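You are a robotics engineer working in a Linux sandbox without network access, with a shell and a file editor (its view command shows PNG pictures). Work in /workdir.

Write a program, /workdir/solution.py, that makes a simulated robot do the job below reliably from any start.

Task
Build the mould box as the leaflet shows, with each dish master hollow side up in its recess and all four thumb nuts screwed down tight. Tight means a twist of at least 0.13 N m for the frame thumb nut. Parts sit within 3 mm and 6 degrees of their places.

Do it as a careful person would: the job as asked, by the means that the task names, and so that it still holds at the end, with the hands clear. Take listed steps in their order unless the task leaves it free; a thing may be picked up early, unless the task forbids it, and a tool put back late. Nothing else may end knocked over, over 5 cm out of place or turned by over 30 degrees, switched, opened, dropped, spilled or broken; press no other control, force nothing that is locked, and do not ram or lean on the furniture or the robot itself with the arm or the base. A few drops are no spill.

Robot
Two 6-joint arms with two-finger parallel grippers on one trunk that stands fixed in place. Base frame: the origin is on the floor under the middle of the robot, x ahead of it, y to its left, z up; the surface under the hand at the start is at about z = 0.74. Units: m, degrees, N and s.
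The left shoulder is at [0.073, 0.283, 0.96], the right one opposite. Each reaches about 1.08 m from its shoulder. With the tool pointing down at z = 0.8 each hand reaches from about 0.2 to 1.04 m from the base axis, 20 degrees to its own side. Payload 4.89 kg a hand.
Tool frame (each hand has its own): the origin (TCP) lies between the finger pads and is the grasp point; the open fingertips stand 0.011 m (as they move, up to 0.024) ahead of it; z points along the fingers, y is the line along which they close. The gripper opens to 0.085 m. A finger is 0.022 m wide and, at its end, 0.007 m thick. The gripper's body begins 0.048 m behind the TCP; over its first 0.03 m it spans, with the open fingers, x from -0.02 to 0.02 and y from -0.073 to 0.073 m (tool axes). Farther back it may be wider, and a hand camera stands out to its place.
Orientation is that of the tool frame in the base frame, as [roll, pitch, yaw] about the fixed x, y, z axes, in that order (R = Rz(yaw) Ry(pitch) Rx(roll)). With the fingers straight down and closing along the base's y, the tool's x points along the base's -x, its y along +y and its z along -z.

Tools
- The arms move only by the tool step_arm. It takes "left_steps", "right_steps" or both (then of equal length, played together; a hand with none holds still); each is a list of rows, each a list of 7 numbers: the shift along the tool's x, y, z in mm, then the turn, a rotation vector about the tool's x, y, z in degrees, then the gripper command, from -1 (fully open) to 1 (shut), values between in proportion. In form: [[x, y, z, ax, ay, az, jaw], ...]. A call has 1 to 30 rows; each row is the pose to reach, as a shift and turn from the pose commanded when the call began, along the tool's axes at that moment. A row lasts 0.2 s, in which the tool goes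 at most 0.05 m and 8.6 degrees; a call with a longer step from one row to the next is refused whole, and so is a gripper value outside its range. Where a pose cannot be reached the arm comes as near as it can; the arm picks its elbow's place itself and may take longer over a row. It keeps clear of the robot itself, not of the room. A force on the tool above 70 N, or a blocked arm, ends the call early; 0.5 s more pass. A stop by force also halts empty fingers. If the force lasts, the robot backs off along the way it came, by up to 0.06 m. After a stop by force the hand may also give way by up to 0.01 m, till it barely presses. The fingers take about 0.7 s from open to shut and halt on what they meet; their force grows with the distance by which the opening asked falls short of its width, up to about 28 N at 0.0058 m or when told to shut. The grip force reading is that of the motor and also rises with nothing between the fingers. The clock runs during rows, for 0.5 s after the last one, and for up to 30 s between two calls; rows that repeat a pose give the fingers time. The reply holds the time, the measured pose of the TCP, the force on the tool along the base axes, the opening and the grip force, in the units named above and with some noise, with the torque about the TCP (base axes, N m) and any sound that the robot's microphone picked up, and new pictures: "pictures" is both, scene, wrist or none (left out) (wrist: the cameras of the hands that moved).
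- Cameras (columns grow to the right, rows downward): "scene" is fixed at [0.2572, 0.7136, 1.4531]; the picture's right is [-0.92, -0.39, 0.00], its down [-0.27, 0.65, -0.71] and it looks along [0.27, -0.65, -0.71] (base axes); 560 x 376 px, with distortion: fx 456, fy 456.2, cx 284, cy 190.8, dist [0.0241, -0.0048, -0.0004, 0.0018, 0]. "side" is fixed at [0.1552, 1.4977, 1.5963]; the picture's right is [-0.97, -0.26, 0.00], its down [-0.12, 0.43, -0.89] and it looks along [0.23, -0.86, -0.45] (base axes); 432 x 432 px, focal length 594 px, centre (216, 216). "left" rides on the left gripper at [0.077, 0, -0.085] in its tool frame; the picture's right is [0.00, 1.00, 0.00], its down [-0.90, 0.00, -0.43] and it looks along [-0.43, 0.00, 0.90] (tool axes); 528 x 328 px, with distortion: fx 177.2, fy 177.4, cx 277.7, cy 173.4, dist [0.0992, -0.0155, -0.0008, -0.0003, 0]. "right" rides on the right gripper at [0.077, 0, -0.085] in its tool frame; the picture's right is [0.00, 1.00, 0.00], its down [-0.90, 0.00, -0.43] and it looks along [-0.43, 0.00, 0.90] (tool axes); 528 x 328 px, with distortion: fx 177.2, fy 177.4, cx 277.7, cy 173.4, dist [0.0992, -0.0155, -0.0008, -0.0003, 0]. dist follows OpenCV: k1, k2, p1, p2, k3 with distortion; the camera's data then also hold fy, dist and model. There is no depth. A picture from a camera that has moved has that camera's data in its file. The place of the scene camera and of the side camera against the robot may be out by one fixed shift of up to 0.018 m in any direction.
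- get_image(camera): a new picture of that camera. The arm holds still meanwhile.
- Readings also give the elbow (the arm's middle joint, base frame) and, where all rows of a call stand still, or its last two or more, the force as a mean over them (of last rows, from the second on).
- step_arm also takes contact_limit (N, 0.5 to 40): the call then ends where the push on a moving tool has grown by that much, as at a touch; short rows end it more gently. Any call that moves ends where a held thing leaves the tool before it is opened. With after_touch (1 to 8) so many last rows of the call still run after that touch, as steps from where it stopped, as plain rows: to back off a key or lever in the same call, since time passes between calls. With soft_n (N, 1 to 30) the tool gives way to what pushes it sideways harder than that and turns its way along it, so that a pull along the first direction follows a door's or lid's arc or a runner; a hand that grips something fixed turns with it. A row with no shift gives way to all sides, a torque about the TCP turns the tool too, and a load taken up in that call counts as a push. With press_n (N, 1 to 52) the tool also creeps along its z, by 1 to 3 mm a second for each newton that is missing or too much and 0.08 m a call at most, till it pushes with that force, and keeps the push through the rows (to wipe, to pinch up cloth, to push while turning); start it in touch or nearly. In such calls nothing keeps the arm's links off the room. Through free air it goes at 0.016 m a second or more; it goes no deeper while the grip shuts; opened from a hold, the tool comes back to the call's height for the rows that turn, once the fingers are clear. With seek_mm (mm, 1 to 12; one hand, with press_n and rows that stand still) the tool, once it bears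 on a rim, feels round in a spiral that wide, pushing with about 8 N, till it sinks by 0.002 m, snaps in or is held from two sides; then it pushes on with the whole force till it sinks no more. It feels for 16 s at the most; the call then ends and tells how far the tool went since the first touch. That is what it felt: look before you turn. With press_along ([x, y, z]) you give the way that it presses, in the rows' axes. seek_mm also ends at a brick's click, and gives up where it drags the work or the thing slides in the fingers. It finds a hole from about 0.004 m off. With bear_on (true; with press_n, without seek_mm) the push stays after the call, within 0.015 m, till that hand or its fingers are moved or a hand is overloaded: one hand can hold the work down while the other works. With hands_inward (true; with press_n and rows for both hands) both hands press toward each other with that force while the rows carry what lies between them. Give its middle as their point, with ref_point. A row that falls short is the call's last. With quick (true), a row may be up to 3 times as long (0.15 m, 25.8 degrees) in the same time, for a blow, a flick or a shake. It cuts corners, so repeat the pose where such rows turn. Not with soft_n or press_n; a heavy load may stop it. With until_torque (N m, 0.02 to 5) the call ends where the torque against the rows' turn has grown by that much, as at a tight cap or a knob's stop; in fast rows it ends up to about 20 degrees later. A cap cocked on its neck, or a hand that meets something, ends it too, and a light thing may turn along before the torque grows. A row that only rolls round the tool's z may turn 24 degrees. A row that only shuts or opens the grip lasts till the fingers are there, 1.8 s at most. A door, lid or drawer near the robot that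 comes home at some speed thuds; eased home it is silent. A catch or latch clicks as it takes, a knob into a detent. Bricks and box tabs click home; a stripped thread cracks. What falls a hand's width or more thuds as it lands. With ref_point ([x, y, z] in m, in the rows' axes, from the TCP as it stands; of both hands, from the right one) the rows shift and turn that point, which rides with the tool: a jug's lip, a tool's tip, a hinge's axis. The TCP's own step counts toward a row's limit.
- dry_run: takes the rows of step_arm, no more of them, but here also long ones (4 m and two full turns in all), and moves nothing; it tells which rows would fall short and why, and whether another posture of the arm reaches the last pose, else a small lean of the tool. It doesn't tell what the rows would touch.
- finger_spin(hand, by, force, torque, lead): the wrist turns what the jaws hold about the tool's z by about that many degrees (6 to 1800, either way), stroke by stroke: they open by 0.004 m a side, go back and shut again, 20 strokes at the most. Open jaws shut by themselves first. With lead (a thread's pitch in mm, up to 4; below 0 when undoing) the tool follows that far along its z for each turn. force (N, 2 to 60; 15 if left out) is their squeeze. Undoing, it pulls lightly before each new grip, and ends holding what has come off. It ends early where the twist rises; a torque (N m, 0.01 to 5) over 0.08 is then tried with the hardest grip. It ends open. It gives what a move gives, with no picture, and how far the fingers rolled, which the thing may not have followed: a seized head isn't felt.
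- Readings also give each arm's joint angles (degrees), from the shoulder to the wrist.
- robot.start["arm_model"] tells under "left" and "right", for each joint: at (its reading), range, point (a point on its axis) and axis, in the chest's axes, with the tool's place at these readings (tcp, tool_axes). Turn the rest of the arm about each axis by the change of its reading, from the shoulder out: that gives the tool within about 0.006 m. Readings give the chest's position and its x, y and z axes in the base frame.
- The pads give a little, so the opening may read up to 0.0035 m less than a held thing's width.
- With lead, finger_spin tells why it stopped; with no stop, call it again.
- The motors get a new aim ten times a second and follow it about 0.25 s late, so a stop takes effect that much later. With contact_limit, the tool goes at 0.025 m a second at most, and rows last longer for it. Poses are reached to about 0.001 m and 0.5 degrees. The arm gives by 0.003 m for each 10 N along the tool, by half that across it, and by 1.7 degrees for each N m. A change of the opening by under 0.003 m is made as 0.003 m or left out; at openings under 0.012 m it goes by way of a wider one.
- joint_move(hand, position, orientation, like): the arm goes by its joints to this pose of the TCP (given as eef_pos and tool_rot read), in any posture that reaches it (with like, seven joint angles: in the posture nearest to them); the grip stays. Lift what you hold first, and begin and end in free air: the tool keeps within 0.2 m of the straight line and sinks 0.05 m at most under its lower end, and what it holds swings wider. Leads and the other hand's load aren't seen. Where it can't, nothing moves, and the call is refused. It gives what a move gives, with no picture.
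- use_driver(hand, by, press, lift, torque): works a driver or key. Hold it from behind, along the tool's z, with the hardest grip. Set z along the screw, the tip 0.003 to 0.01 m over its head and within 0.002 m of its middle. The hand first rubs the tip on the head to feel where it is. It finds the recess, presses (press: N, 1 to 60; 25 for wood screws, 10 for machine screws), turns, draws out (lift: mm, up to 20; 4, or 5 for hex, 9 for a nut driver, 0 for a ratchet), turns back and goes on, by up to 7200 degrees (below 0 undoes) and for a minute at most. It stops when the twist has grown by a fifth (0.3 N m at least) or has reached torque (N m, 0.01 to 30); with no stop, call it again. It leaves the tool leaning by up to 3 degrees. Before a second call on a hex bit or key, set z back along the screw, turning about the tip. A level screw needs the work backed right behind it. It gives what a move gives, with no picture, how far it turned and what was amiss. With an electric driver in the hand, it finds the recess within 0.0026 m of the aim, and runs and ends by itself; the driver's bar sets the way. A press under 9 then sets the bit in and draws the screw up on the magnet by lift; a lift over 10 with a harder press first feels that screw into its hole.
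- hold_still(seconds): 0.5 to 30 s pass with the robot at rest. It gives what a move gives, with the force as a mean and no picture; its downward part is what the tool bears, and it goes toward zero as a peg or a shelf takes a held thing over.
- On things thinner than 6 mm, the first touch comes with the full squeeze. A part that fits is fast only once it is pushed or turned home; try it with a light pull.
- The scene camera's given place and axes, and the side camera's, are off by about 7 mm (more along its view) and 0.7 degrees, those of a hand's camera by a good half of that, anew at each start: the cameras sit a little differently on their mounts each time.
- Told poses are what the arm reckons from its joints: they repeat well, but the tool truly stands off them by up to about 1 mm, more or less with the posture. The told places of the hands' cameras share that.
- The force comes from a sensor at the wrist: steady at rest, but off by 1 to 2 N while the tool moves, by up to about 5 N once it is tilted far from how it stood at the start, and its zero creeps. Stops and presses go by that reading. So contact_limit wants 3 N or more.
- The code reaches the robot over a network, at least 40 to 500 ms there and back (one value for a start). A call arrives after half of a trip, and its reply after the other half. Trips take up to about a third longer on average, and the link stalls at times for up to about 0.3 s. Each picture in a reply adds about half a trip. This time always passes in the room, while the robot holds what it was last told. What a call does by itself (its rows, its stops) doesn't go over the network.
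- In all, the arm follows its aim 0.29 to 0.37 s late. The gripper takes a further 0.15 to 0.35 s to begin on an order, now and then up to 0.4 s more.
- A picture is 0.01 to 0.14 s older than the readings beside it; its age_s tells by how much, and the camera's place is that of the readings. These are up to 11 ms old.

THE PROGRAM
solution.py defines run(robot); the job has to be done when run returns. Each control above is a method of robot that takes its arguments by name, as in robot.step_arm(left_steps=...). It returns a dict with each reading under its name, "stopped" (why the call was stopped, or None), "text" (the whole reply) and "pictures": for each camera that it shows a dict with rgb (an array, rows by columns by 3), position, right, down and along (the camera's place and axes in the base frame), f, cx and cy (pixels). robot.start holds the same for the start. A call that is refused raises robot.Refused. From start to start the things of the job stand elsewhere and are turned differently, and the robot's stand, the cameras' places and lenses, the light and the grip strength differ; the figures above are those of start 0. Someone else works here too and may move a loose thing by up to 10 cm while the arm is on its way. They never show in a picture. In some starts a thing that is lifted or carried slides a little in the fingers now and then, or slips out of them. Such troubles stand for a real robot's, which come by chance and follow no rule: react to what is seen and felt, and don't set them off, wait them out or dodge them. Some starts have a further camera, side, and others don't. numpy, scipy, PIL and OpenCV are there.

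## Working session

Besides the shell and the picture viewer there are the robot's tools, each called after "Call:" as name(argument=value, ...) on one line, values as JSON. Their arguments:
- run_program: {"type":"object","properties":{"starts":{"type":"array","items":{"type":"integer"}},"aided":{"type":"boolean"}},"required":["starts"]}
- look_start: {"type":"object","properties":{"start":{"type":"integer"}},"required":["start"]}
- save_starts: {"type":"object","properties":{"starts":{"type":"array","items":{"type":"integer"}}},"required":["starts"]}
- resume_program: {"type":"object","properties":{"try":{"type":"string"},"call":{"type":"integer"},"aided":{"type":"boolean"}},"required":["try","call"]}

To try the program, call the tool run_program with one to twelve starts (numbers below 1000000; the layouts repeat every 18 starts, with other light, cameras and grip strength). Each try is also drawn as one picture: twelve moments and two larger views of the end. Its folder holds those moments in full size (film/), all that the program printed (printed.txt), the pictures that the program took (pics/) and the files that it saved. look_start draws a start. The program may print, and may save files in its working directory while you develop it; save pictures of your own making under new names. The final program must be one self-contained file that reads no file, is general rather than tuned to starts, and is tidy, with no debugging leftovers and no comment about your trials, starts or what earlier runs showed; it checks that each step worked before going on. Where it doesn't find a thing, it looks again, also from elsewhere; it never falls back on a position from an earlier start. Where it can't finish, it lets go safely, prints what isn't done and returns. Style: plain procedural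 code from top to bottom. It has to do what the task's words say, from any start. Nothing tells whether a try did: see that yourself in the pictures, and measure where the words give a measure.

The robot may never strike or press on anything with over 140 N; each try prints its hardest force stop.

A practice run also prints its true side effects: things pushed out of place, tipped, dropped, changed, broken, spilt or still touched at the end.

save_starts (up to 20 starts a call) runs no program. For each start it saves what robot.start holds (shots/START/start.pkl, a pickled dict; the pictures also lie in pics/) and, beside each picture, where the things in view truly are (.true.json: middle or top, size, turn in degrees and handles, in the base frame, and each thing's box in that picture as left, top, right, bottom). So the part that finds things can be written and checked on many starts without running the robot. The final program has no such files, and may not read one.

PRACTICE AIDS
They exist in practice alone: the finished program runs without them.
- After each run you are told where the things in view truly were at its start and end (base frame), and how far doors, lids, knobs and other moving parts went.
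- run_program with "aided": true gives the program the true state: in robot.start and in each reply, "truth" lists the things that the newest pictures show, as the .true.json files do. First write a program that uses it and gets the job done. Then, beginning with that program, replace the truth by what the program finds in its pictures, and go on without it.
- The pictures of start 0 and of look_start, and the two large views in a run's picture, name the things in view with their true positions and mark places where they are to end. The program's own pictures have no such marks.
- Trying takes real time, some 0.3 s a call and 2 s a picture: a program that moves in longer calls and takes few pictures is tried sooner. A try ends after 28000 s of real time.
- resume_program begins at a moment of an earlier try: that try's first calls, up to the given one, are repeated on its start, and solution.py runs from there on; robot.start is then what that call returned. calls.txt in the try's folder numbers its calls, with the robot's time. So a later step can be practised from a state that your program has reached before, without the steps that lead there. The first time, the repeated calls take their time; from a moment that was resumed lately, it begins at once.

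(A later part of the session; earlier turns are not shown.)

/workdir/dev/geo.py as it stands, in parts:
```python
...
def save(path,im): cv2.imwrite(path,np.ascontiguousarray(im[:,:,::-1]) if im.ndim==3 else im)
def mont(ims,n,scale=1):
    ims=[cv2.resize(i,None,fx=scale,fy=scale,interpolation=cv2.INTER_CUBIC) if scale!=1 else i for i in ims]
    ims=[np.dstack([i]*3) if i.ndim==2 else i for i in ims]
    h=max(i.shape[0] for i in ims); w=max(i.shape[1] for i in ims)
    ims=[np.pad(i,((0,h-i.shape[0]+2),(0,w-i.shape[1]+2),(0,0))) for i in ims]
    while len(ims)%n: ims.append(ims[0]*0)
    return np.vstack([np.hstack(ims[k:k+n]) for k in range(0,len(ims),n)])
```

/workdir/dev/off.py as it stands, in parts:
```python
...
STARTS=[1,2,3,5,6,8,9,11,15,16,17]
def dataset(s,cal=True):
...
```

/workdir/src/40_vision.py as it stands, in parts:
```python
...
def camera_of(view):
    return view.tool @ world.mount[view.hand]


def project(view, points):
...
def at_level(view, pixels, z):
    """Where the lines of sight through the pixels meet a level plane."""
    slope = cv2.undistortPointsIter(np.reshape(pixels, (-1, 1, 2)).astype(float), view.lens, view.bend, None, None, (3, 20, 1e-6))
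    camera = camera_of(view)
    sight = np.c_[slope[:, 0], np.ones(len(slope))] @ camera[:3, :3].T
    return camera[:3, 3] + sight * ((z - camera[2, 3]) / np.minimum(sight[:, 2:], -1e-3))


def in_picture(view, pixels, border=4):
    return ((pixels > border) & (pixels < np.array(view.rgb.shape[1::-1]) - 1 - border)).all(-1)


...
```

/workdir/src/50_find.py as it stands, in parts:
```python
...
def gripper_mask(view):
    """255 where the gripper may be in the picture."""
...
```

View /workdir/tmp/a.png

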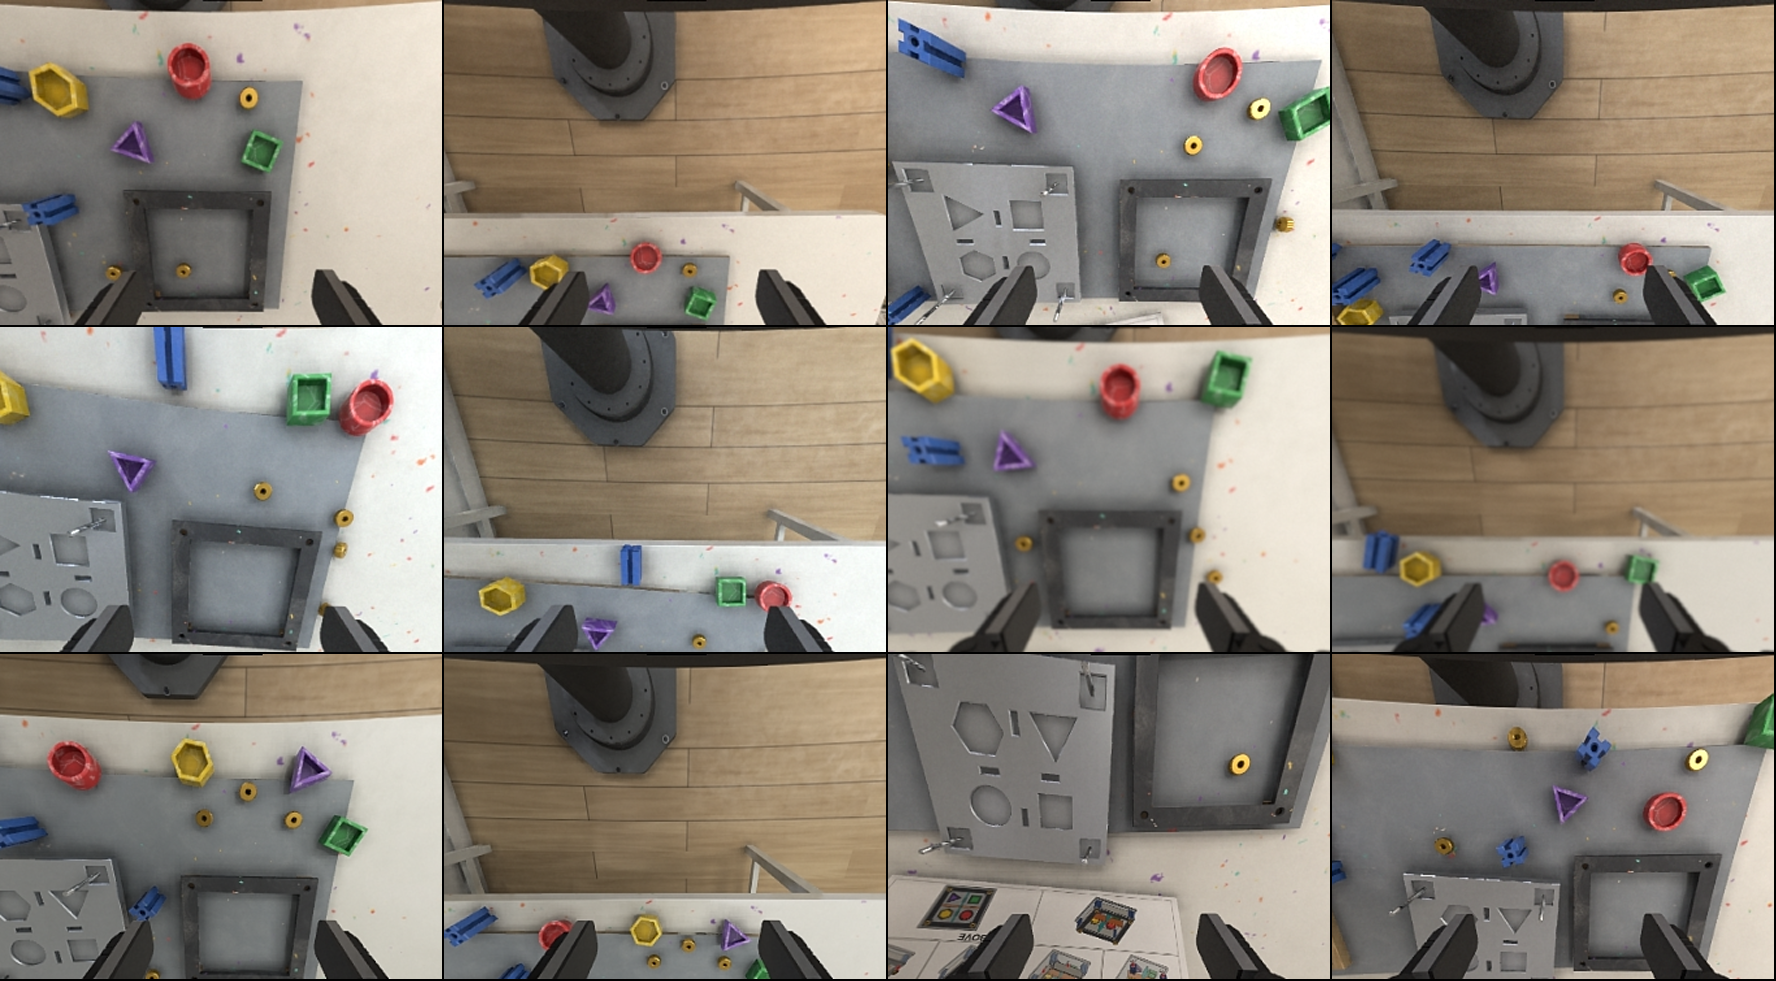

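```bash
cd /workdir; cat > tmp/t3.py <<'E'
exec(open('/workdir/dev/off.py').read())
np.set_printoptions(precision=2)
def hsv(v):
    rgb=cv2.GaussianBlur(v.rgb,(0,0),0.7); hi,lo=rgb.max(2),rgb.min(2)
    grey=(hi-lo<0.25*hi)&(hi>70)&(hi<245)
    cast=np.median(rgb[grey]/rgb[grey].mean(1,keepdims=True),0)
    return cv2.cvtColor(np.float32(rgb/cast/255),cv2.COLOR_RGB2HSV),cast
D={}
for s in STARTS:
    V,T=dataset(s); casts=[]
    for v in V:
        H,c=hsv(v); casts.append(c)
        for t in T:
            n=t['name']
            if n in('top frame','mould box base') or t['tilt']>5: continue
            c=1000*np.array(t['centre']); 
            if np.linalg.norm(camera_of(v)[:3,3]-c)>330: continue
            if 'wall' in n: pts=np.array([[c[0]+26,c[1]+k,761] for k in (-40,0,40)]); n='rack'; 
            elif 'divider' in n: pts=np.array([[c[0],c[1]+k,795] for k in (-50,-30,30,50)])
            else: pts=c+np.random.uniform(-6,6,(8,3))
            px=project(v,pts); ok=in_picture(v,px)&(px[:,1]<190)
            if n=='rack' and abs(camera_of(v)[0,3]-c[0]-26)>30: continue
            for u in px[ok]: D.setdefault(n,[]).append(H[int(u[1]),int(u[0])])
for n,d in D.items():
    d=np.array(d); d[:,0]=np.where(d[:,0]>330,d[:,0]-360,d[:,0]); print(n[:10],len(d),[np.percentile(d[:,k],[2,10,50,90,98]) for k in range(3)])
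ims=[]
for s,k,pts in ((3,0,[(1193,145),(1260,108),(1286,225),(1163,261)]),(8,0,[(263,491),(344,518),(340,550)])):
    V,T=dataset(s); v=[v for v in V if v.tag=='survey' and v.hand=='left'][0]; H,_=hsv(v)
    for x,y in pts:
        u=int((x%444)/1.3+100); w=int((y%327)/1.3); P=H[w-5:w+6,u-5:u+6].reshape(-1,3); P=P[P[:,1]>0.3]; print('nut',len(P),[np.percentile(P[:,k],[10,50,90]) for k in range(3)])
        p=at_level(v,[(u,w)],752)[0]; best=sorted([q for q in V if in_picture(q,project(q,p),14) and gripper_mask(q)[tuple(np.int32(project(q,p))[::-1])]==0],key=lambda q:np.linalg.norm(camera_of(q)[:3,3]-p))
        for q in best[:2]:
            c=np.int32(project(q,p)); ims.append(cv2.resize(np.uint8(q.rgb[max(0,c[1]-22):c[1]+22,max(0,c[0]-22):c[0]+22]),(200,200),interpolation=cv2.INTER_CUBIC))
save('tmp/a.png',mont(ims,7))
E
python3 tmp/t3.py
```

```text
square dis 221 [array([122.02, 124.44, 128.77, 131.07, 131.77]), array([0.32, 0.38, 0.46, 0.52, 0.53]), array([0.31, 0.36, 0.41, 0.5 , 0.66])]
grooved co 2729 [array([218.56, 219.44, 221.15, 223.41, 226.1 ]), array([0.45, 0.52, 0.6 , 0.68, 0.77]), array([0.14, 0.22, 0.43, 0.66, 0.76])]
rack 80 [array([32.59, 33.41, 35.14, 36.4 , 37.01]), array([0.29, 0.29, 0.32, 0.37, 0.39]), array([0.4 , 0.41, 0.46, 0.54, 0.6 ])]
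hexagonal  478 [array([42.47, 42.97, 44.05, 45.76, 47.04]), array([0.5 , 0.58, 0.73, 0.82, 0.84]), array([0.45, 0.51, 0.63, 0.77, 0.88])]
triangular 520 [array([263.4 , 265.27, 268.87, 271.9 , 273.51]), array([0.26, 0.32, 0.44, 0.52, 0.59]), array([0.17, 0.23, 0.4 , 0.68, 0.77])]
orange div 124 [array([23.22, 23.73, 24.42, 25.09, 26.08]), array([0.57, 0.64, 0.7 , 0.74, 0.76]), array([0.66, 0.7 , 0.79, 0.91, 0.95])]
teal divid 133 [array([170.62, 177.93, 182.28, 184.37, 185.35]), array([0.35, 0.53, 0.6 , 0.64, 0.66]), array([0.41, 0.47, 0.55, 0.67, 0.75])]
round dish 220 [array([-1.15, -0.59,  0.34,  1.23,  1.66]), array([0.46, 0.57, 0.66, 0.69, 0.71]), array([0.42, 0.46, 0.57, 0.67, 0.88])]
nut 118 [array([40.17, 43.23, 49.32]), array([0.46, 0.58, 0.74]), array([0.52, 0.93, 0.98])]
nut 61 [array([39.4 , 54.63, 60.83]), array([0.31, 0.33, 0.72]), array([0.34, 0.87, 1.  ])]
nut 109 [array([37.99, 39.63, 44.44]), array([0.4 , 0.6 , 0.72]), array([0.46, 0.62, 0.86])]
nut 103 [array([38.44, 39.6 , 40.72]), array([0.4 , 0.57, 0.66]), array([0.39, 0.65, 0.73])]
nut 119 [array([39.02, 40.33, 41.04]), array([0.47, 0.62, 0.71]), array([0.41, 0.63, 0.71])]
nut 118 [array([38.71, 39.91, 40.82]), array([0.49, 0.62, 0.72]), array([0.43, 0.72, 0.77])]
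nut 94 [array([38.06, 40.  , 41.36]), array([0.37, 0.52, 0.64]), array([0.46, 0.63, 0.73])]
```

View /workdir/tmp/a.png

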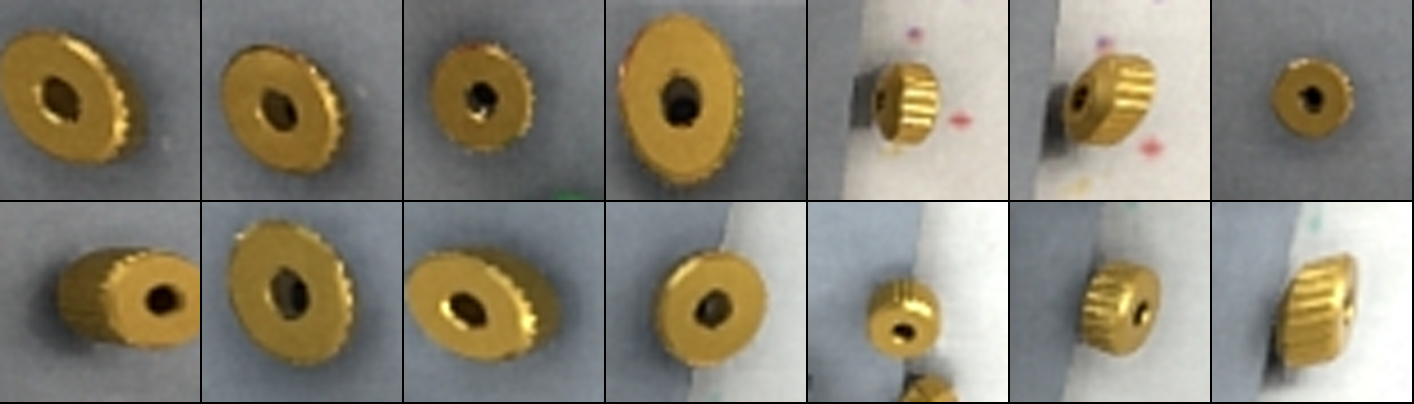

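```bash
cd /workdir && wc -l src/*.py dev/*.py && cat src/00_head.py src/10_geometry.py src/20_shapes.py
```

```text
   26 src/00_head.py
  147 src/10_geometry.py
   98 src/20_shapes.py
   76 src/30_motion.py
  134 src/40_vision.py
   73 src/50_find.py
   31 dev/collect.py
   42 dev/geo.py
    6 dev/head.py
   93 dev/meas.py
   24 dev/off.py
   48 dev/xlib.py
  798 total
"""Builds the mould box as its leaflet shows: dishes, dividers, corner posts, walls, top frame, thumb nuts."""
from functools import cache
from types import SimpleNamespace

import cv2
import numpy as np
from scipy import ndimage
from scipy.spatial import ConvexHull, cKDTree
from scipy.spatial.transform import Rotation

HANDS = ("left", "right")
UP = np.array([0.0, 0.0, 1.0])
TOOL_DOWN = np.diag([-1.0, 1.0, -1.0])
OPEN = 85.0
TABLE = 740.0
MAT = TABLE + 9
BASE_TOP = MAT + 21.5
TRAVEL = TABLE + 195

world = SimpleNamespace()


class Trouble(Exception):
    """A step has not worked."""


# ---------------------------------------------------------------- poses (4 x 4 matrices, millimetres, degrees)

def unit(v):
    v = np.asarray(v, float)
    return v / np.maximum(np.linalg.norm(v, axis=-1, keepdims=True), 1e-12)


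def make_pose(place=(0, 0, 0), axes=None):
    pose = np.eye(4)
    pose[:3, 3] = place
    if axes is not None:
        pose[:3, :3] = axes
    return pose


def spin(vector):
    return Rotation.from_rotvec(vector, degrees=True).as_matrix()


def spin_of(axes):
    return Rotation.from_matrix(axes[:3, :3]).as_rotvec(degrees=True)


def flat(x=0, y=0, z=0, yaw=0):
    return make_pose((x, y, z), spin((0, 0, yaw)))


def inverse(pose):
    return make_pose(-pose[:3, :3].T @ pose[:3, 3], pose[:3, :3].T)


def carry(pose, points):
    return np.asarray(points, float) @ pose[:3, :3].T + pose[:3, 3]


def nudged(pose, change):
    """Shifts a pose and turns it about its own origin, both along the room's axes."""
    return make_pose(pose[:3, 3] + change[:3], spin(change[3:]) @ pose[:3, :3])


def shifted(pose, shift):
    return make_pose(pose[:3, 3] + shift, pose[:3, :3])


def raised(pose, height):
    return shifted(pose, (0, 0, height))


def difference(pose, other):
    """The change that takes other to pose."""
    return np.r_[pose[:3, 3] - other[:3, 3], spin_of(pose[:3, :3] @ other[:3, :3].T)]


def yaw_of(pose):
    return np.degrees(np.arctan2(pose[1, 0] - pose[0, 1], pose[0, 0] + pose[1, 1]))


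def tilt_of(pose):
    return np.degrees(np.arccos(np.clip(pose[2, 2], -1, 1)))


def wrap(angle, period=360):
    return (angle + period / 2) % period - period / 2


# ---------------------------------------------------------------- shapes
# An edge row holds a point, the edge's direction, the normals of its two faces, and 1 where it is only an outline.

def polygon(sides, inradius, x=0, y=0):
    angle = 2 * np.pi * (np.arange(sides) + 0.5) / sides
    return np.c_[np.cos(angle), np.sin(angle)] * inradius / np.cos(np.pi / sides) + (x, y)


def oblong(half_x, half_y, x=0, y=0):
    return np.array([[1, 1], [-1, 1], [-1, -1], [1, -1]]) * (half_x, half_y) + (x, y)


def at_height(outline, z):
    return np.c_[outline, np.full(len(outline), float(z))]


def edge(start, end, normal, other_normal, pitch, outline_only=0):
    count = max(1, int(round(np.linalg.norm(end - start) / pitch)))
    points = start + (end - start) * ((np.arange(count) + 0.5) / count)[:, None]
    return np.c_[points, np.tile(np.r_[unit(end - start), normal, other_normal, outline_only], (count, 1))]


def side_normals(outline):
    along = unit(np.roll(outline, -1, 0) - outline)
    return np.c_[along[:, 1], -along[:, 0], np.zeros(len(outline))]


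def ring(outline, z, normals, other_normals, pitch):
    corners = at_height(outline, z)
    normals, other_normals = np.broadcast_to(normals, corners.shape), np.broadcast_to(other_normals, corners.shape)
    return np.vstack([edge(a, b, n, m, pitch) for a, b, n, m in zip(corners, np.roll(corners, -1, 0), normals, other_normals)])


def prism_edges(outline, low, high, pitch):
    out, smooth = side_normals(outline), int(len(outline) >= 24)
    uprights = [edge(a, b, n, m, pitch, smooth)
                for a, b, n, m in zip(at_height(outline, low), at_height(outline, high), out, np.roll(out, 1, 0))]
    return np.vstack([ring(outline, high, UP, out, pitch), ring(outline, low, -UP, out, pitch)] + uprights)


def pit_edges(outline, top, depth, pitch):
    inward = -side_normals(outline)
    return np.vstack([ring(outline, top, UP, UP, pitch), ring(outline, top - depth, inward, inward, pitch)])


def moved_edges(pose, edges):
    turned = [edges[:, k:k + 3] @ pose[:3, :3].T for k in (3, 6, 9)]
    return np.column_stack([carry(pose, edges[:, :3])] + turned + [edges[:, 12]])


def solid(corners):
    """A convex body, as its bounding planes."""
    planes = ConvexHull(corners).equations
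    return planes[np.unique(planes.round(4), axis=0, return_index=True)[1]]


def prism_solid(outline, low, high):
    return solid(np.vstack([at_height(outline, low), at_height(outline, high)]))


def moved_solids(pose, solids, grow=0.0):
    back = inverse(pose)
    return [planes @ back - (0, 0, 0, grow) for planes in solids]


def hidden(points, eye, solids):
    """Which of the points lie behind one of the solids, as seen from the eye."""
    covered, sight = np.zeros(len(points), bool), eye - points
    for planes in solids:
        gap, rate = points @ planes[:, :3].T + planes[:, 3], sight @ planes[:, :3].T
        meet = -gap / np.where(abs(rate) < 1e-9, 1e-9, rate)
        enter = np.where(rate < -1e-9, meet, 0).max(1).clip(0)
        leave = np.where(rate >= -1e-9, meet, 1).min(1).clip(None, 1)
        covered |= enter < leave
    return covered


def clearance(points, solids):
    """How far the nearest of the points stays outside the solids; below zero it is inside."""
    if not len(points) or not solids:
        return 99.0
    return min((points @ planes[:, :3].T + planes[:, 3]).max(1).min() for planes in solids)


# ---------------------------------------------------------------- the parts of the kit

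def dish_shape(sides, inradius, colour):
    outline = polygon(sides, inradius)
    edges = np.vstack([prism_edges(outline, -12, 12, 1.5), ring(polygon(sides, inradius - 5), 12, UP, UP, 1.5)])
    return SimpleNamespace(edges=edges, solids=[prism_solid(outline, -12, 12)], height=24, sides=sides, colour=colour)


def post_shape():
    side = np.array([[13, -4.2], [8, -4.2], [8, 4.2], [13, 4.2], [13, 13]])
    outline = np.vstack([side @ spin((0, 0, turn))[:2, :2].T for turn in (0, 90, 180, 270)])
    bore = polygon(16, 4.4)
    edges = np.vstack([prism_edges(outline, -27, 27, 1.5), ring(bore, 27, UP, UP, 1.5), ring(bore, -27, -UP, -UP, 1.5)])
    bars = [oblong(8, 8)] + [oblong(4.4, 4.4, 8.6 * x, 8.6 * y) for x, y in CORNERS]
    return SimpleNamespace(edges=edges, solids=[prism_solid(bar, -27, 27) for bar in bars], height=54, sides=4, colour="blue")


def panel_shape(profile, pieces, height, colour):
    """An upright plate 6 mm thick, along its own x."""
    stand = make_pose(axes=spin((90, 0, 0)))
    edges = moved_edges(stand, prism_edges(np.array(profile, float), -3, 3, 2.0))
    solids = moved_solids(stand, [prism_solid(piece, -3, 3) for piece in pieces])
    return SimpleNamespace(edges=edges, solids=solids, height=height, sides=2, colour=colour)


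def divider_shape(tab, notch_on_top, colour):
    feet = [[(x - 10, -17), (x - 10, -23), (x + 10, -23), (x + 10, -17)] for x in (-tab, tab)]
    lower_notch = [] if notch_on_top else [(-3.7, -17), (-3.7, 3), (3.7, 3), (3.7, -17)]
    upper_notch = [(3.7, 23), (3.7, 3), (-3.7, 3), (-3.7, 23)] if notch_on_top else []
    profile = [(-80, -17)] + feet[0] + lower_notch + feet[1] + [(80, -17), (80, 23)] + upper_notch + [(-80, 23)]
    pieces = [oblong(38.2, 20, x, 3) for x in (-41.8, 41.8)] + [oblong(80, 10, 0, -7 if notch_on_top else 13)]
    return panel_shape(profile, pieces + [oblong(10, 4, x, -19) for x in (-tab, tab)], 46, colour)


def frame_shape():
    holes = [ring(polygon(16, 3.8, STUD * x, STUD * y), 4, UP, UP, 1.5) for x, y in CORNERS]
    edges = np.vstack([prism_edges(oblong(100, 100), -4, 4, 2.0), pit_edges(oblong(76, 76), 4, 8, 2.0)] + holes)
    rails = [oblong(100, 12, 0, 88), oblong(100, 12, 0, -88), oblong(12, 100, 88, 0), oblong(12, 100, -88, 0)]
    return SimpleNamespace(edges=edges, solids=[prism_solid(rail, -4, 4) for rail in rails], height=8, sides=4, colour=None)


def nut_shape():
    outline, bore = polygon(32, 10), polygon(16, 3)
    edges = np.vstack([prism_edges(outline, -5, 5, 1.5), ring(bore, 5, UP, UP, 1.5), ring(bore, -5, -UP, -UP, 1.5)])
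    return SimpleNamespace(edges=edges, solids=[prism_solid(outline, -5, 5)], height=10, sides=32, colour="brass")


def base_shape():
    """The origin is in the middle of the plate's top."""
    recesses = [polygon(48, 24.3, -40, 40), polygon(6, 23.3, 40, 40), polygon(4, 21.3, -40, -40), polygon(3, 15.3, 46.5, -42)]
    slots = [oblong(11, 4, x, 0) for x in (-50, 50)] + [oblong(4, 11, 0, y) for y in (-35, 35)]
    pockets = [oblong(14, 14, STUD * x, STUD * y) for x, y in CORNERS]
    edges = np.vstack([prism_edges(oblong(108, 108), -14, 0, 2.0)] + [pit_edges(pit, 0, 6, 2.0) for pit in recesses + slots]
                      + [pit_edges(pit, 0, 4, 2.0) for pit in pockets])
    studs = [prism_solid(polygon(6, 3, STUD * x, STUD * y), 0, STUD_TOP) for x, y in CORNERS]
    return SimpleNamespace(edges=edges, solids=[prism_solid(oblong(108, 108), -21, -6.5)] + studs, height=42, sides=1, colour=None)


CORNERS = ((1, 1), (-1, 1), (-1, -1), (1, -1))
STUD, STUD_TOP = 85.0, 64.5
SHAPES = {
    "base": base_shape(),
    "round dish": dish_shape(48, 23, "red"),
    "hexagonal dish": dish_shape(6, 22, "yellow"),
    "square dish": dish_shape(4, 20, "green"),
    "triangular dish": dish_shape(3, 14, "purple"),
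    "orange divider": divider_shape(50, True, "orange"),
    "teal divider": divider_shape(35, False, "teal"),
    "post": post_shape(),
    "wall": panel_shape(oblong(76.5, 25), [oblong(76.5, 25)], 50, None),
    "frame": frame_shape(),
    "nut": nut_shape(),
}


def fingertip(opening):
    """How far the fingertips stand ahead of the grasp point; they swing forward as they close."""
    return np.sqrt(57.5 ** 2 - (opening / 2 - 5.5) ** 2) - 33.2


def gripper_pieces(opening):
    """The corners of the gripper's convex pieces in its tool frame; the last piece is its round body."""
    inner, tip = opening / 2, fingertip(opening)
    pad = [(11, inner + y, tip - z) for y in (0, 7.5) for z in (0, 38)]
    back = [(9.5, inner + y, tip - z) for y in (7, 13.5) for z in (5.5, 40)]
    links = [(14.5, inner + y, tip - z) for y, z in ((1, 37), (13, 37), (31, 44), (34, 52))]
    links += [(20, 70, -66), (20, 70, -88), (20, 7, -88)]
    pieces = [np.array([(x * a, y * side, z) for x, y, z in piece for a in (1, -1)])
              for piece in (pad, back, links) for side in (1, -1)]
    palm, body = ((oblong(18, 22), -90, -48), (polygon(8, 38), -200, -70))
    return pieces + [np.vstack([at_height(outline, low), at_height(outline, high)]) for outline, low, high in (palm, body)]


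@cache
def gripper_solids(opening):
    return [solid(corners) for corners in gripper_pieces(opening)]
```

```bash
cd /workdir && cat src/30_motion.py src/40_vision.py src/50_find.py
```

```text
# ---------------------------------------------------------------- moving the arms

def command(control, **arguments):
    reply = getattr(world.robot, control)(**arguments)
    world.now.update(reply)
    return reply


def tool(hand):
    axes = Rotation.from_euler("xyz", world.now[hand + "_tool_rot"], degrees=True).as_matrix()
    return make_pose(1000 * np.array(world.now[hand + "_eef_pos"]), axes)


def opening_of(hand):
    return 1000 * world.now[hand + "_gripper_width"]


def force_on(hand):
    return np.array(world.now[hand + "_ft_force"])


def pointing_down(place, heading=0, lean=0):
    """A tool pose; at heading 0 the camera is on the robot's side, and a lean below 0 turns its view toward the robot."""
    return make_pose(place, spin((0, 0, heading)) @ spin((0, -lean, 0)) @ TOOL_DOWN)


def heading_of(pose):
    return yaw_of(pose[:3, :3] @ TOOL_DOWN)


def rows_along(start, stops, pace):
    """Poses from start through the stops, a row apart. The wrist never turns through its back side."""
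    poses = []
    for stop in stops:
        turn = heading_of(stop) - heading_of(start)
        swing = difference(stop, make_pose(start[:3, 3], spin((0, 0, turn)) @ start[:3, :3]))
        count = max(1, int(np.ceil(max(np.linalg.norm(swing[:3]) / pace, (abs(turn) + np.linalg.norm(swing[3:])) / 8.2))))
        for part in np.arange(1, count + 1) / count:
            axes = spin((0, 0, turn * (part - 1))) @ spin(swing[3:] * part) @ spin((0, 0, turn)) @ start[:3, :3]
            poses.append(make_pose(start[:3, 3] + swing[:3] * part, axes))
        start = stop
    return poses


def as_rows(hand, poses):
    back, jaw = inverse(world.aim[hand]), 1 - 2 * world.opening[hand] / OPEN
    return [[float(value) for value in np.r_[(back @ pose)[:3, 3], spin_of(back @ pose), jaw]] for pose in poses]


def move(hand, *stops, pace=45, opening=None, rest=0, **options):
    """Takes the tool through the stops. Tells whether it went all the way."""
    if opening is not None:
        world.opening[hand] = float(np.clip(opening, 0, OPEN))
    poses = rows_along(world.aim[hand], stops or [world.aim[hand]], pace)
    poses += poses[-1:] * rest
    while poses:
        batch, poses = poses[:20], poses[20:]
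        last = {key: value for key, value in options.items() if key != "pictures" or not poses}
        reply = command("step_arm", **{hand + "_steps": as_rows(hand, batch)}, **last)
        miss = difference(tool(hand), batch[-1])
        if reply["stopped"] or np.linalg.norm(miss[:3]) > 6:
            world.aim[hand] = tool(hand)
            return False
        free = np.linalg.norm(force_on(hand)) < 3
        world.aim[hand] = nudged(batch[-1], 0.2 * miss * free)
    return True


def travel(hand, goal, **options):
    """Goes up, across above everything on the table, and down to the goal."""
    here = world.aim[hand]
    level = max(TRAVEL, min(here[2, 3], goal[2, 3]))
    stops = [raised(pose, level - pose[2, 3]) for pose in (here, goal) if pose[2, 3] < level - 1]
    return move(hand, *stops, goal, **options)


# ---------------------------------------------------------------- pictures

def make_view(hand, picture):
    lens = np.array([[picture["f"], 0, picture["cx"]], [0, picture.get("fy", picture["f"]), picture["cy"]], [0, 0, 1]])
    return SimpleNamespace(hand=hand, tool=tool(hand), opening=opening_of(hand), rgb=np.float32(picture["rgb"]),
                           lens=lens, bend=np.array(picture.get("dist", np.zeros(5)), float))


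def look(hand):
    return make_view(hand, command("get_image", camera=hand)["pictures"][hand])


def told_mount(hand, picture):
    left, _, right = np.linalg.svd(np.column_stack([picture["right"], picture["down"], picture["along"]]))
    return inverse(tool(hand)) @ make_pose(1000 * np.array(picture["position"]), left @ right)


def camera_of(view):
    return view.tool @ world.mount[view.hand]


def project(view, points):
    local = carry(inverse(camera_of(view)), points)
    slope = local[..., :2] / np.maximum(local[..., 2:], 1.0)
    slope /= np.maximum(np.linalg.norm(slope, axis=-1, keepdims=True) / 2.2, 1)
    x, y, square = slope[..., 0], slope[..., 1], (slope ** 2).sum(-1)
    k1, k2, p1, p2, k3 = view.bend
    gain = 1 + square * (k1 + square * (k2 + square * k3))
    u = x * gain + 2 * p1 * x * y + p2 * (square + 2 * x * x)
    v = y * gain + 2 * p2 * x * y + p1 * (square + 2 * y * y)
    return np.stack([view.lens[0, 0] * u + view.lens[0, 2], view.lens[1, 1] * v + view.lens[1, 2]], -1)


def at_level(view, pixels, z):
    """Where the lines of sight through the pixels meet a level plane."""
    slope = cv2.undistortPointsIter(np.reshape(pixels, (-1, 1, 2)).astype(float), view.lens, view.bend, None, None, (3, 20, 1e-6))
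    camera = camera_of(view)
    sight = np.c_[slope[:, 0], np.ones(len(slope))] @ camera[:3, :3].T
    return camera[:3, 3] + sight * ((z - camera[2, 3]) / np.minimum(sight[:, 2:], -1e-3))


def in_picture(view, pixels, border=4):
    return ((pixels > border) & (pixels < np.array(view.rgb.shape[1::-1]) - 1 - border)).all(-1)


def sample(image, pixels, how=cv2.INTER_LINEAR):
    pixels = np.float32(pixels)
    return cv2.remap(image, pixels[..., 0], pixels[..., 1], how, borderMode=cv2.BORDER_REPLICATE)


# ---------------------------------------------------------------- fitting a shape to the edges in pictures

def visible_edges(view, shape, pose, others):
    """The shape's edge points in view: their numbers, pixels, directions across, and whether they stand alone."""
    edges, eye = moved_edges(pose, shape.edges), camera_of(view)[:3, 3]
    sight = eye - edges[:, :3]
    front, other_front = ((sight * edges[:, k:k + 3]).sum(1) > 0 for k in (6, 9))
    pixels = project(view, edges[:, :3])
    index = np.flatnonzero(np.where(edges[:, 12] > 0, front ^ other_front, front | other_front) & in_picture(view, pixels))
    screens = moved_solids(pose, shape.solids, -0.2) + moved_solids(view.tool, gripper_solids(round(view.opening)), world.doubt[view.hand])
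    index = index[~hidden(edges[index, :3], eye, screens + list(others))]
    pixels = pixels[index]
    across = unit(project(view, edges[index, :3] + 0.1 * edges[index, 3:6]) - pixels)[:, ::-1] * (1, -1)
    alone = np.ones(len(index), bool)
    pairs = cKDTree(pixels).query_pairs(3.0, output_type="ndarray")
    for one, other in (pairs.T, pairs.T[::-1]):
        alone[one[abs(((pixels[other] - pixels[one]) * across[one]).sum(1)) > 0.9]] = False
    return index, pixels, across, alone


def match_edges(view, shape, pose, reach, others=()):
    """For each edge point in view, the nearest clear edge of the picture within reach (pixels)."""
    index, pixels, across, alone = visible_edges(view, shape, pose, others)
    offset, strength = np.zeros(len(index)), np.zeros(len(index))
    if len(index):
        steps = np.arange(-reach - 1.5, reach + 1.6, 0.5)
        line = pixels[:, None] + across[:, None] * steps[:, None]
        profile = sum(sample(view.rgb, line + side * across[:, None, ::-1] * (1, -1), cv2.INTER_CUBIC) for side in (-1, 0, 1)) / 3
        slope = 2 * np.linalg.norm(ndimage.gaussian_filter1d(profile, 1.1, axis=1, order=1), axis=2)
        before, middle, after = slope[:, :-2], slope[:, 1:-1], slope[:, 2:]
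        merit = np.sqrt(middle) * np.exp(-(steps[1:-1] / reach) ** 2) * (middle > before) * (middle >= after) * (abs(steps[1:-1]) <= reach)
        pick = np.arange(len(index)), merit.argmax(1)
        bend = np.minimum(before[pick] - 2 * middle[pick] + after[pick], -1e-6)
        offset = steps[1:-1][pick[1]] + (0.25 * (before[pick] - after[pick]) / bend).clip(-0.25, 0.25)
        strength = ((middle[pick] - 2.5) / 8).clip(0, 1) * (merit[pick] > 0)
    return SimpleNamespace(view=view, index=index, points=shape.edges[index, :3], pixels=pixels + across * offset[:, None],
                           across=across, offset=offset, strength=strength, weight=strength * np.where(alone, 1, 0.08))


def solve_pose(matches, pose, guess, slack, scale, mount_guess=None):
    """Brings the matched points onto their edges. Slack tells how far the pose may lie from the guess, axis by axis.
    With a guess for the camera's mount, that is corrected as well."""
    size = 6 if mount_guess is None else 12
    for _ in range(3):
        firm = 1 / np.r_[slack, MOUNT_SLACK][:size] ** 2
        hand = matches[0].view.hand
        lead = difference(guess, pose) if size == 6 else np.r_[difference(guess, pose), difference(mount_guess, world.mount[hand])]
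        normal, pull = np.diag(firm), firm * lead
        for match in matches:
            points = carry(pose, match.points)
            pixels = project(match.view, points)
            miss = ((match.pixels - pixels) * match.across).sum(1)
            gain = np.stack([((project(match.view, points + 0.1 * axis) - pixels) * match.across).sum(1) for axis in np.eye(3)], 1) / 0.1
            rows = np.c_[gain, np.radians(np.cross(points - pose[:3, 3], gain))]
            if size == 12:
                axes, eye = match.view.tool[:3, :3], camera_of(match.view)[:3, 3]
                rows = np.c_[rows, -gain @ axes, -np.radians(np.cross(points - eye, gain)) @ axes]
            weight = match.weight / (1 + (miss / scale) ** 2) * EDGE_TRUST
            normal, pull = normal + rows.T @ (rows * weight[:, None]), pull + rows.T @ (miss * weight)
        change = np.linalg.solve(normal, pull)
        pose = nudged(pose, change[:6])
        if size == 12:
            world.mount[hand] = nudged(world.mount[hand], change[6:])
    return pose


def support(matches):
    """The share of the edge points in view that lie on an edge of the picture."""
    total = sum((match.strength.clip(0, 0.5) * 2 * np.exp(-match.offset ** 2 / 1.5)).sum() for match in matches)
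    return total / (sum(len(match.index) for match in matches) + 10)


def fit(views, shape, guess, slack, reaches=(5, 3, 2, 1.5), others=(), start=None):
    """The pose of a shape near the guess that fits the views best, and its support."""
    pose = guess if start is None else start
    for reach in reaches:
        pose = solve_pose([match_edges(view, shape, pose, reach, others) for view in views], pose, guess, slack, reach / 3)
    return pose, support([match_edges(view, shape, pose, 2, others) for view in views])


MOUNT_SLACK = (6, 6, 6, 0.5, 0.5, 0.5)
EDGE_TRUST = 0.7


# ---------------------------------------------------------------- finding the base and the frame

def edge_map(views, z, low, high, cell):
    """The views' edges laid on a level plane. Each cell holds its edge's direction as a doubled angle."""
    x, y = np.meshgrid(np.arange(low[0], high[0], cell), np.arange(low[1], high[1], cell))
    points = np.dstack([x, y, np.full(x.shape, z)])
    total, weights = np.zeros(x.shape + (2,)), np.zeros(x.shape)
    for view in views:
        pixels = project(view, points)
        clear = in_picture(view, pixels) & (sample(gripper_mask(view), pixels) == 0)
        grey = cv2.GaussianBlur(sample(view.rgb, pixels).mean(2), (0, 0), 0.7)
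        down, right = np.gradient(np.log(grey + 20))
        weight = clear / np.linalg.norm(points - camera_of(view)[:3, 3], axis=2) ** 4
        total += np.dstack([right ** 2 - down ** 2, 2 * right * down]) * (weight / (right ** 2 + down ** 2 + 0.03 ** 2))[..., None]
        weights += weight
    return cv2.GaussianBlur(np.float32(total / np.maximum(weights, 1e-15)[..., None]), (0, 0), 1.0)


def gripper_mask(view):
    """255 where the gripper may be in the picture."""
    mask = np.zeros(view.rgb.shape[:2], np.uint8)
    for corners in gripper_pieces(view.opening)[:-1]:
        points = carry(view.tool, np.vstack([a + (corners - a) * part for a in corners for part in (0, 0.25, 0.5)]))
        cv2.fillConvexPoly(mask, cv2.convexHull(np.int32(project(view, points))), 255)
    return cv2.dilate(mask, cv2.getStructuringElement(cv2.MORPH_ELLIPSE, (int(3 * world.doubt[view.hand]) * 2 + 1,) * 2))


def flat_candidates(views, shape, z, low, high, yaws):
    """For each yaw, the place in the area at which the shape's top edges match best: (merit, pose), the best first."""
    cell, reach = 2.0, 80
    field = edge_map(views, z, np.subtract(low, reach * cell), np.add(high, reach * cell + 1), cell)
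    level = shape.edges[:, 2].max()
    top = shape.edges[shape.edges[:, 2] > level - 0.01]
    found = []
    for yaw in yaws:
        edges = moved_edges(flat(yaw=yaw), top)
        angle = 2 * np.arctan2(edges[:, 3], -edges[:, 4])
        stencil = np.zeros((2 * reach + 1, 2 * reach + 1, 2), np.float32)
        cells = np.round(edges[:, :2] / cell).astype(int) + reach
        np.add.at(stencil, (cells[:, 1], cells[:, 0]), np.c_[np.cos(angle), np.sin(angle)] / len(top))
        _, merit, _, place = cv2.minMaxLoc(cv2.matchTemplate(field, stencil, cv2.TM_CCORR))
        found.append((merit, flat(low[0] + place[0] * cell, low[1] + place[1] * cell, z - level, yaw)))
    return sorted(found, key=lambda pair: -pair[0])


def find_flat(views, shape, z, low, high, slack, others=()):
    """The pose of the base or the frame, somewhere in an area, and its support."""
    starts = [pose for _, pose in flat_candidates(views, shape, z, low, high, np.arange(0, 90, 2.0))[:2]]
    turns = (0, 90, 180, 270) if shape.sides == 1 else (0,)
    return max((fit(views, shape, pose @ flat(yaw=turn), slack, others=others) for pose in starts for turn in turns), key=lambda pair: pair[1])


def calibrate(views, base):
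    """Finds how a hand's camera really sits on its mount, from views of the base all round. Gives the base's pose."""
    hand, shape = views[0].hand, SHAPES["base"]
    told, matches = world.mount[hand], []
    for view in views:
        yaws = yaw_of(base) + np.arange(-3, 3.1, 1.5)
        rough = flat_candidates([view], shape, base[2, 3], base[:2, 3] - 36, base[:2, 3] + 36, yaws)[0][1]
        pose, backing = fit([view], shape, rough, (5, 5, 10, 2, 2, 3), (8, 5, 3, 2))
        if backing > 0.3:
            matches.append(match_edges(view, shape, pose, 2))
    if len(matches) < 3:
        raise Trouble("the base is not seen well enough")
    guess, slack = flat(*base[:2, 3], BASE_TOP, yaw_of(base)), (30, 30, 2, 2, 2, 5)
    for scale in (20, 4, 1):
        base = solve_pose(matches, base, guess, slack, scale, told)
    world.doubt[hand] = 2.0
    for reach in (3, 2, 1.5):
        base = solve_pose([match_edges(view, shape, base, reach) for view in views], base, guess, slack, reach / 3, told)
    return base
```

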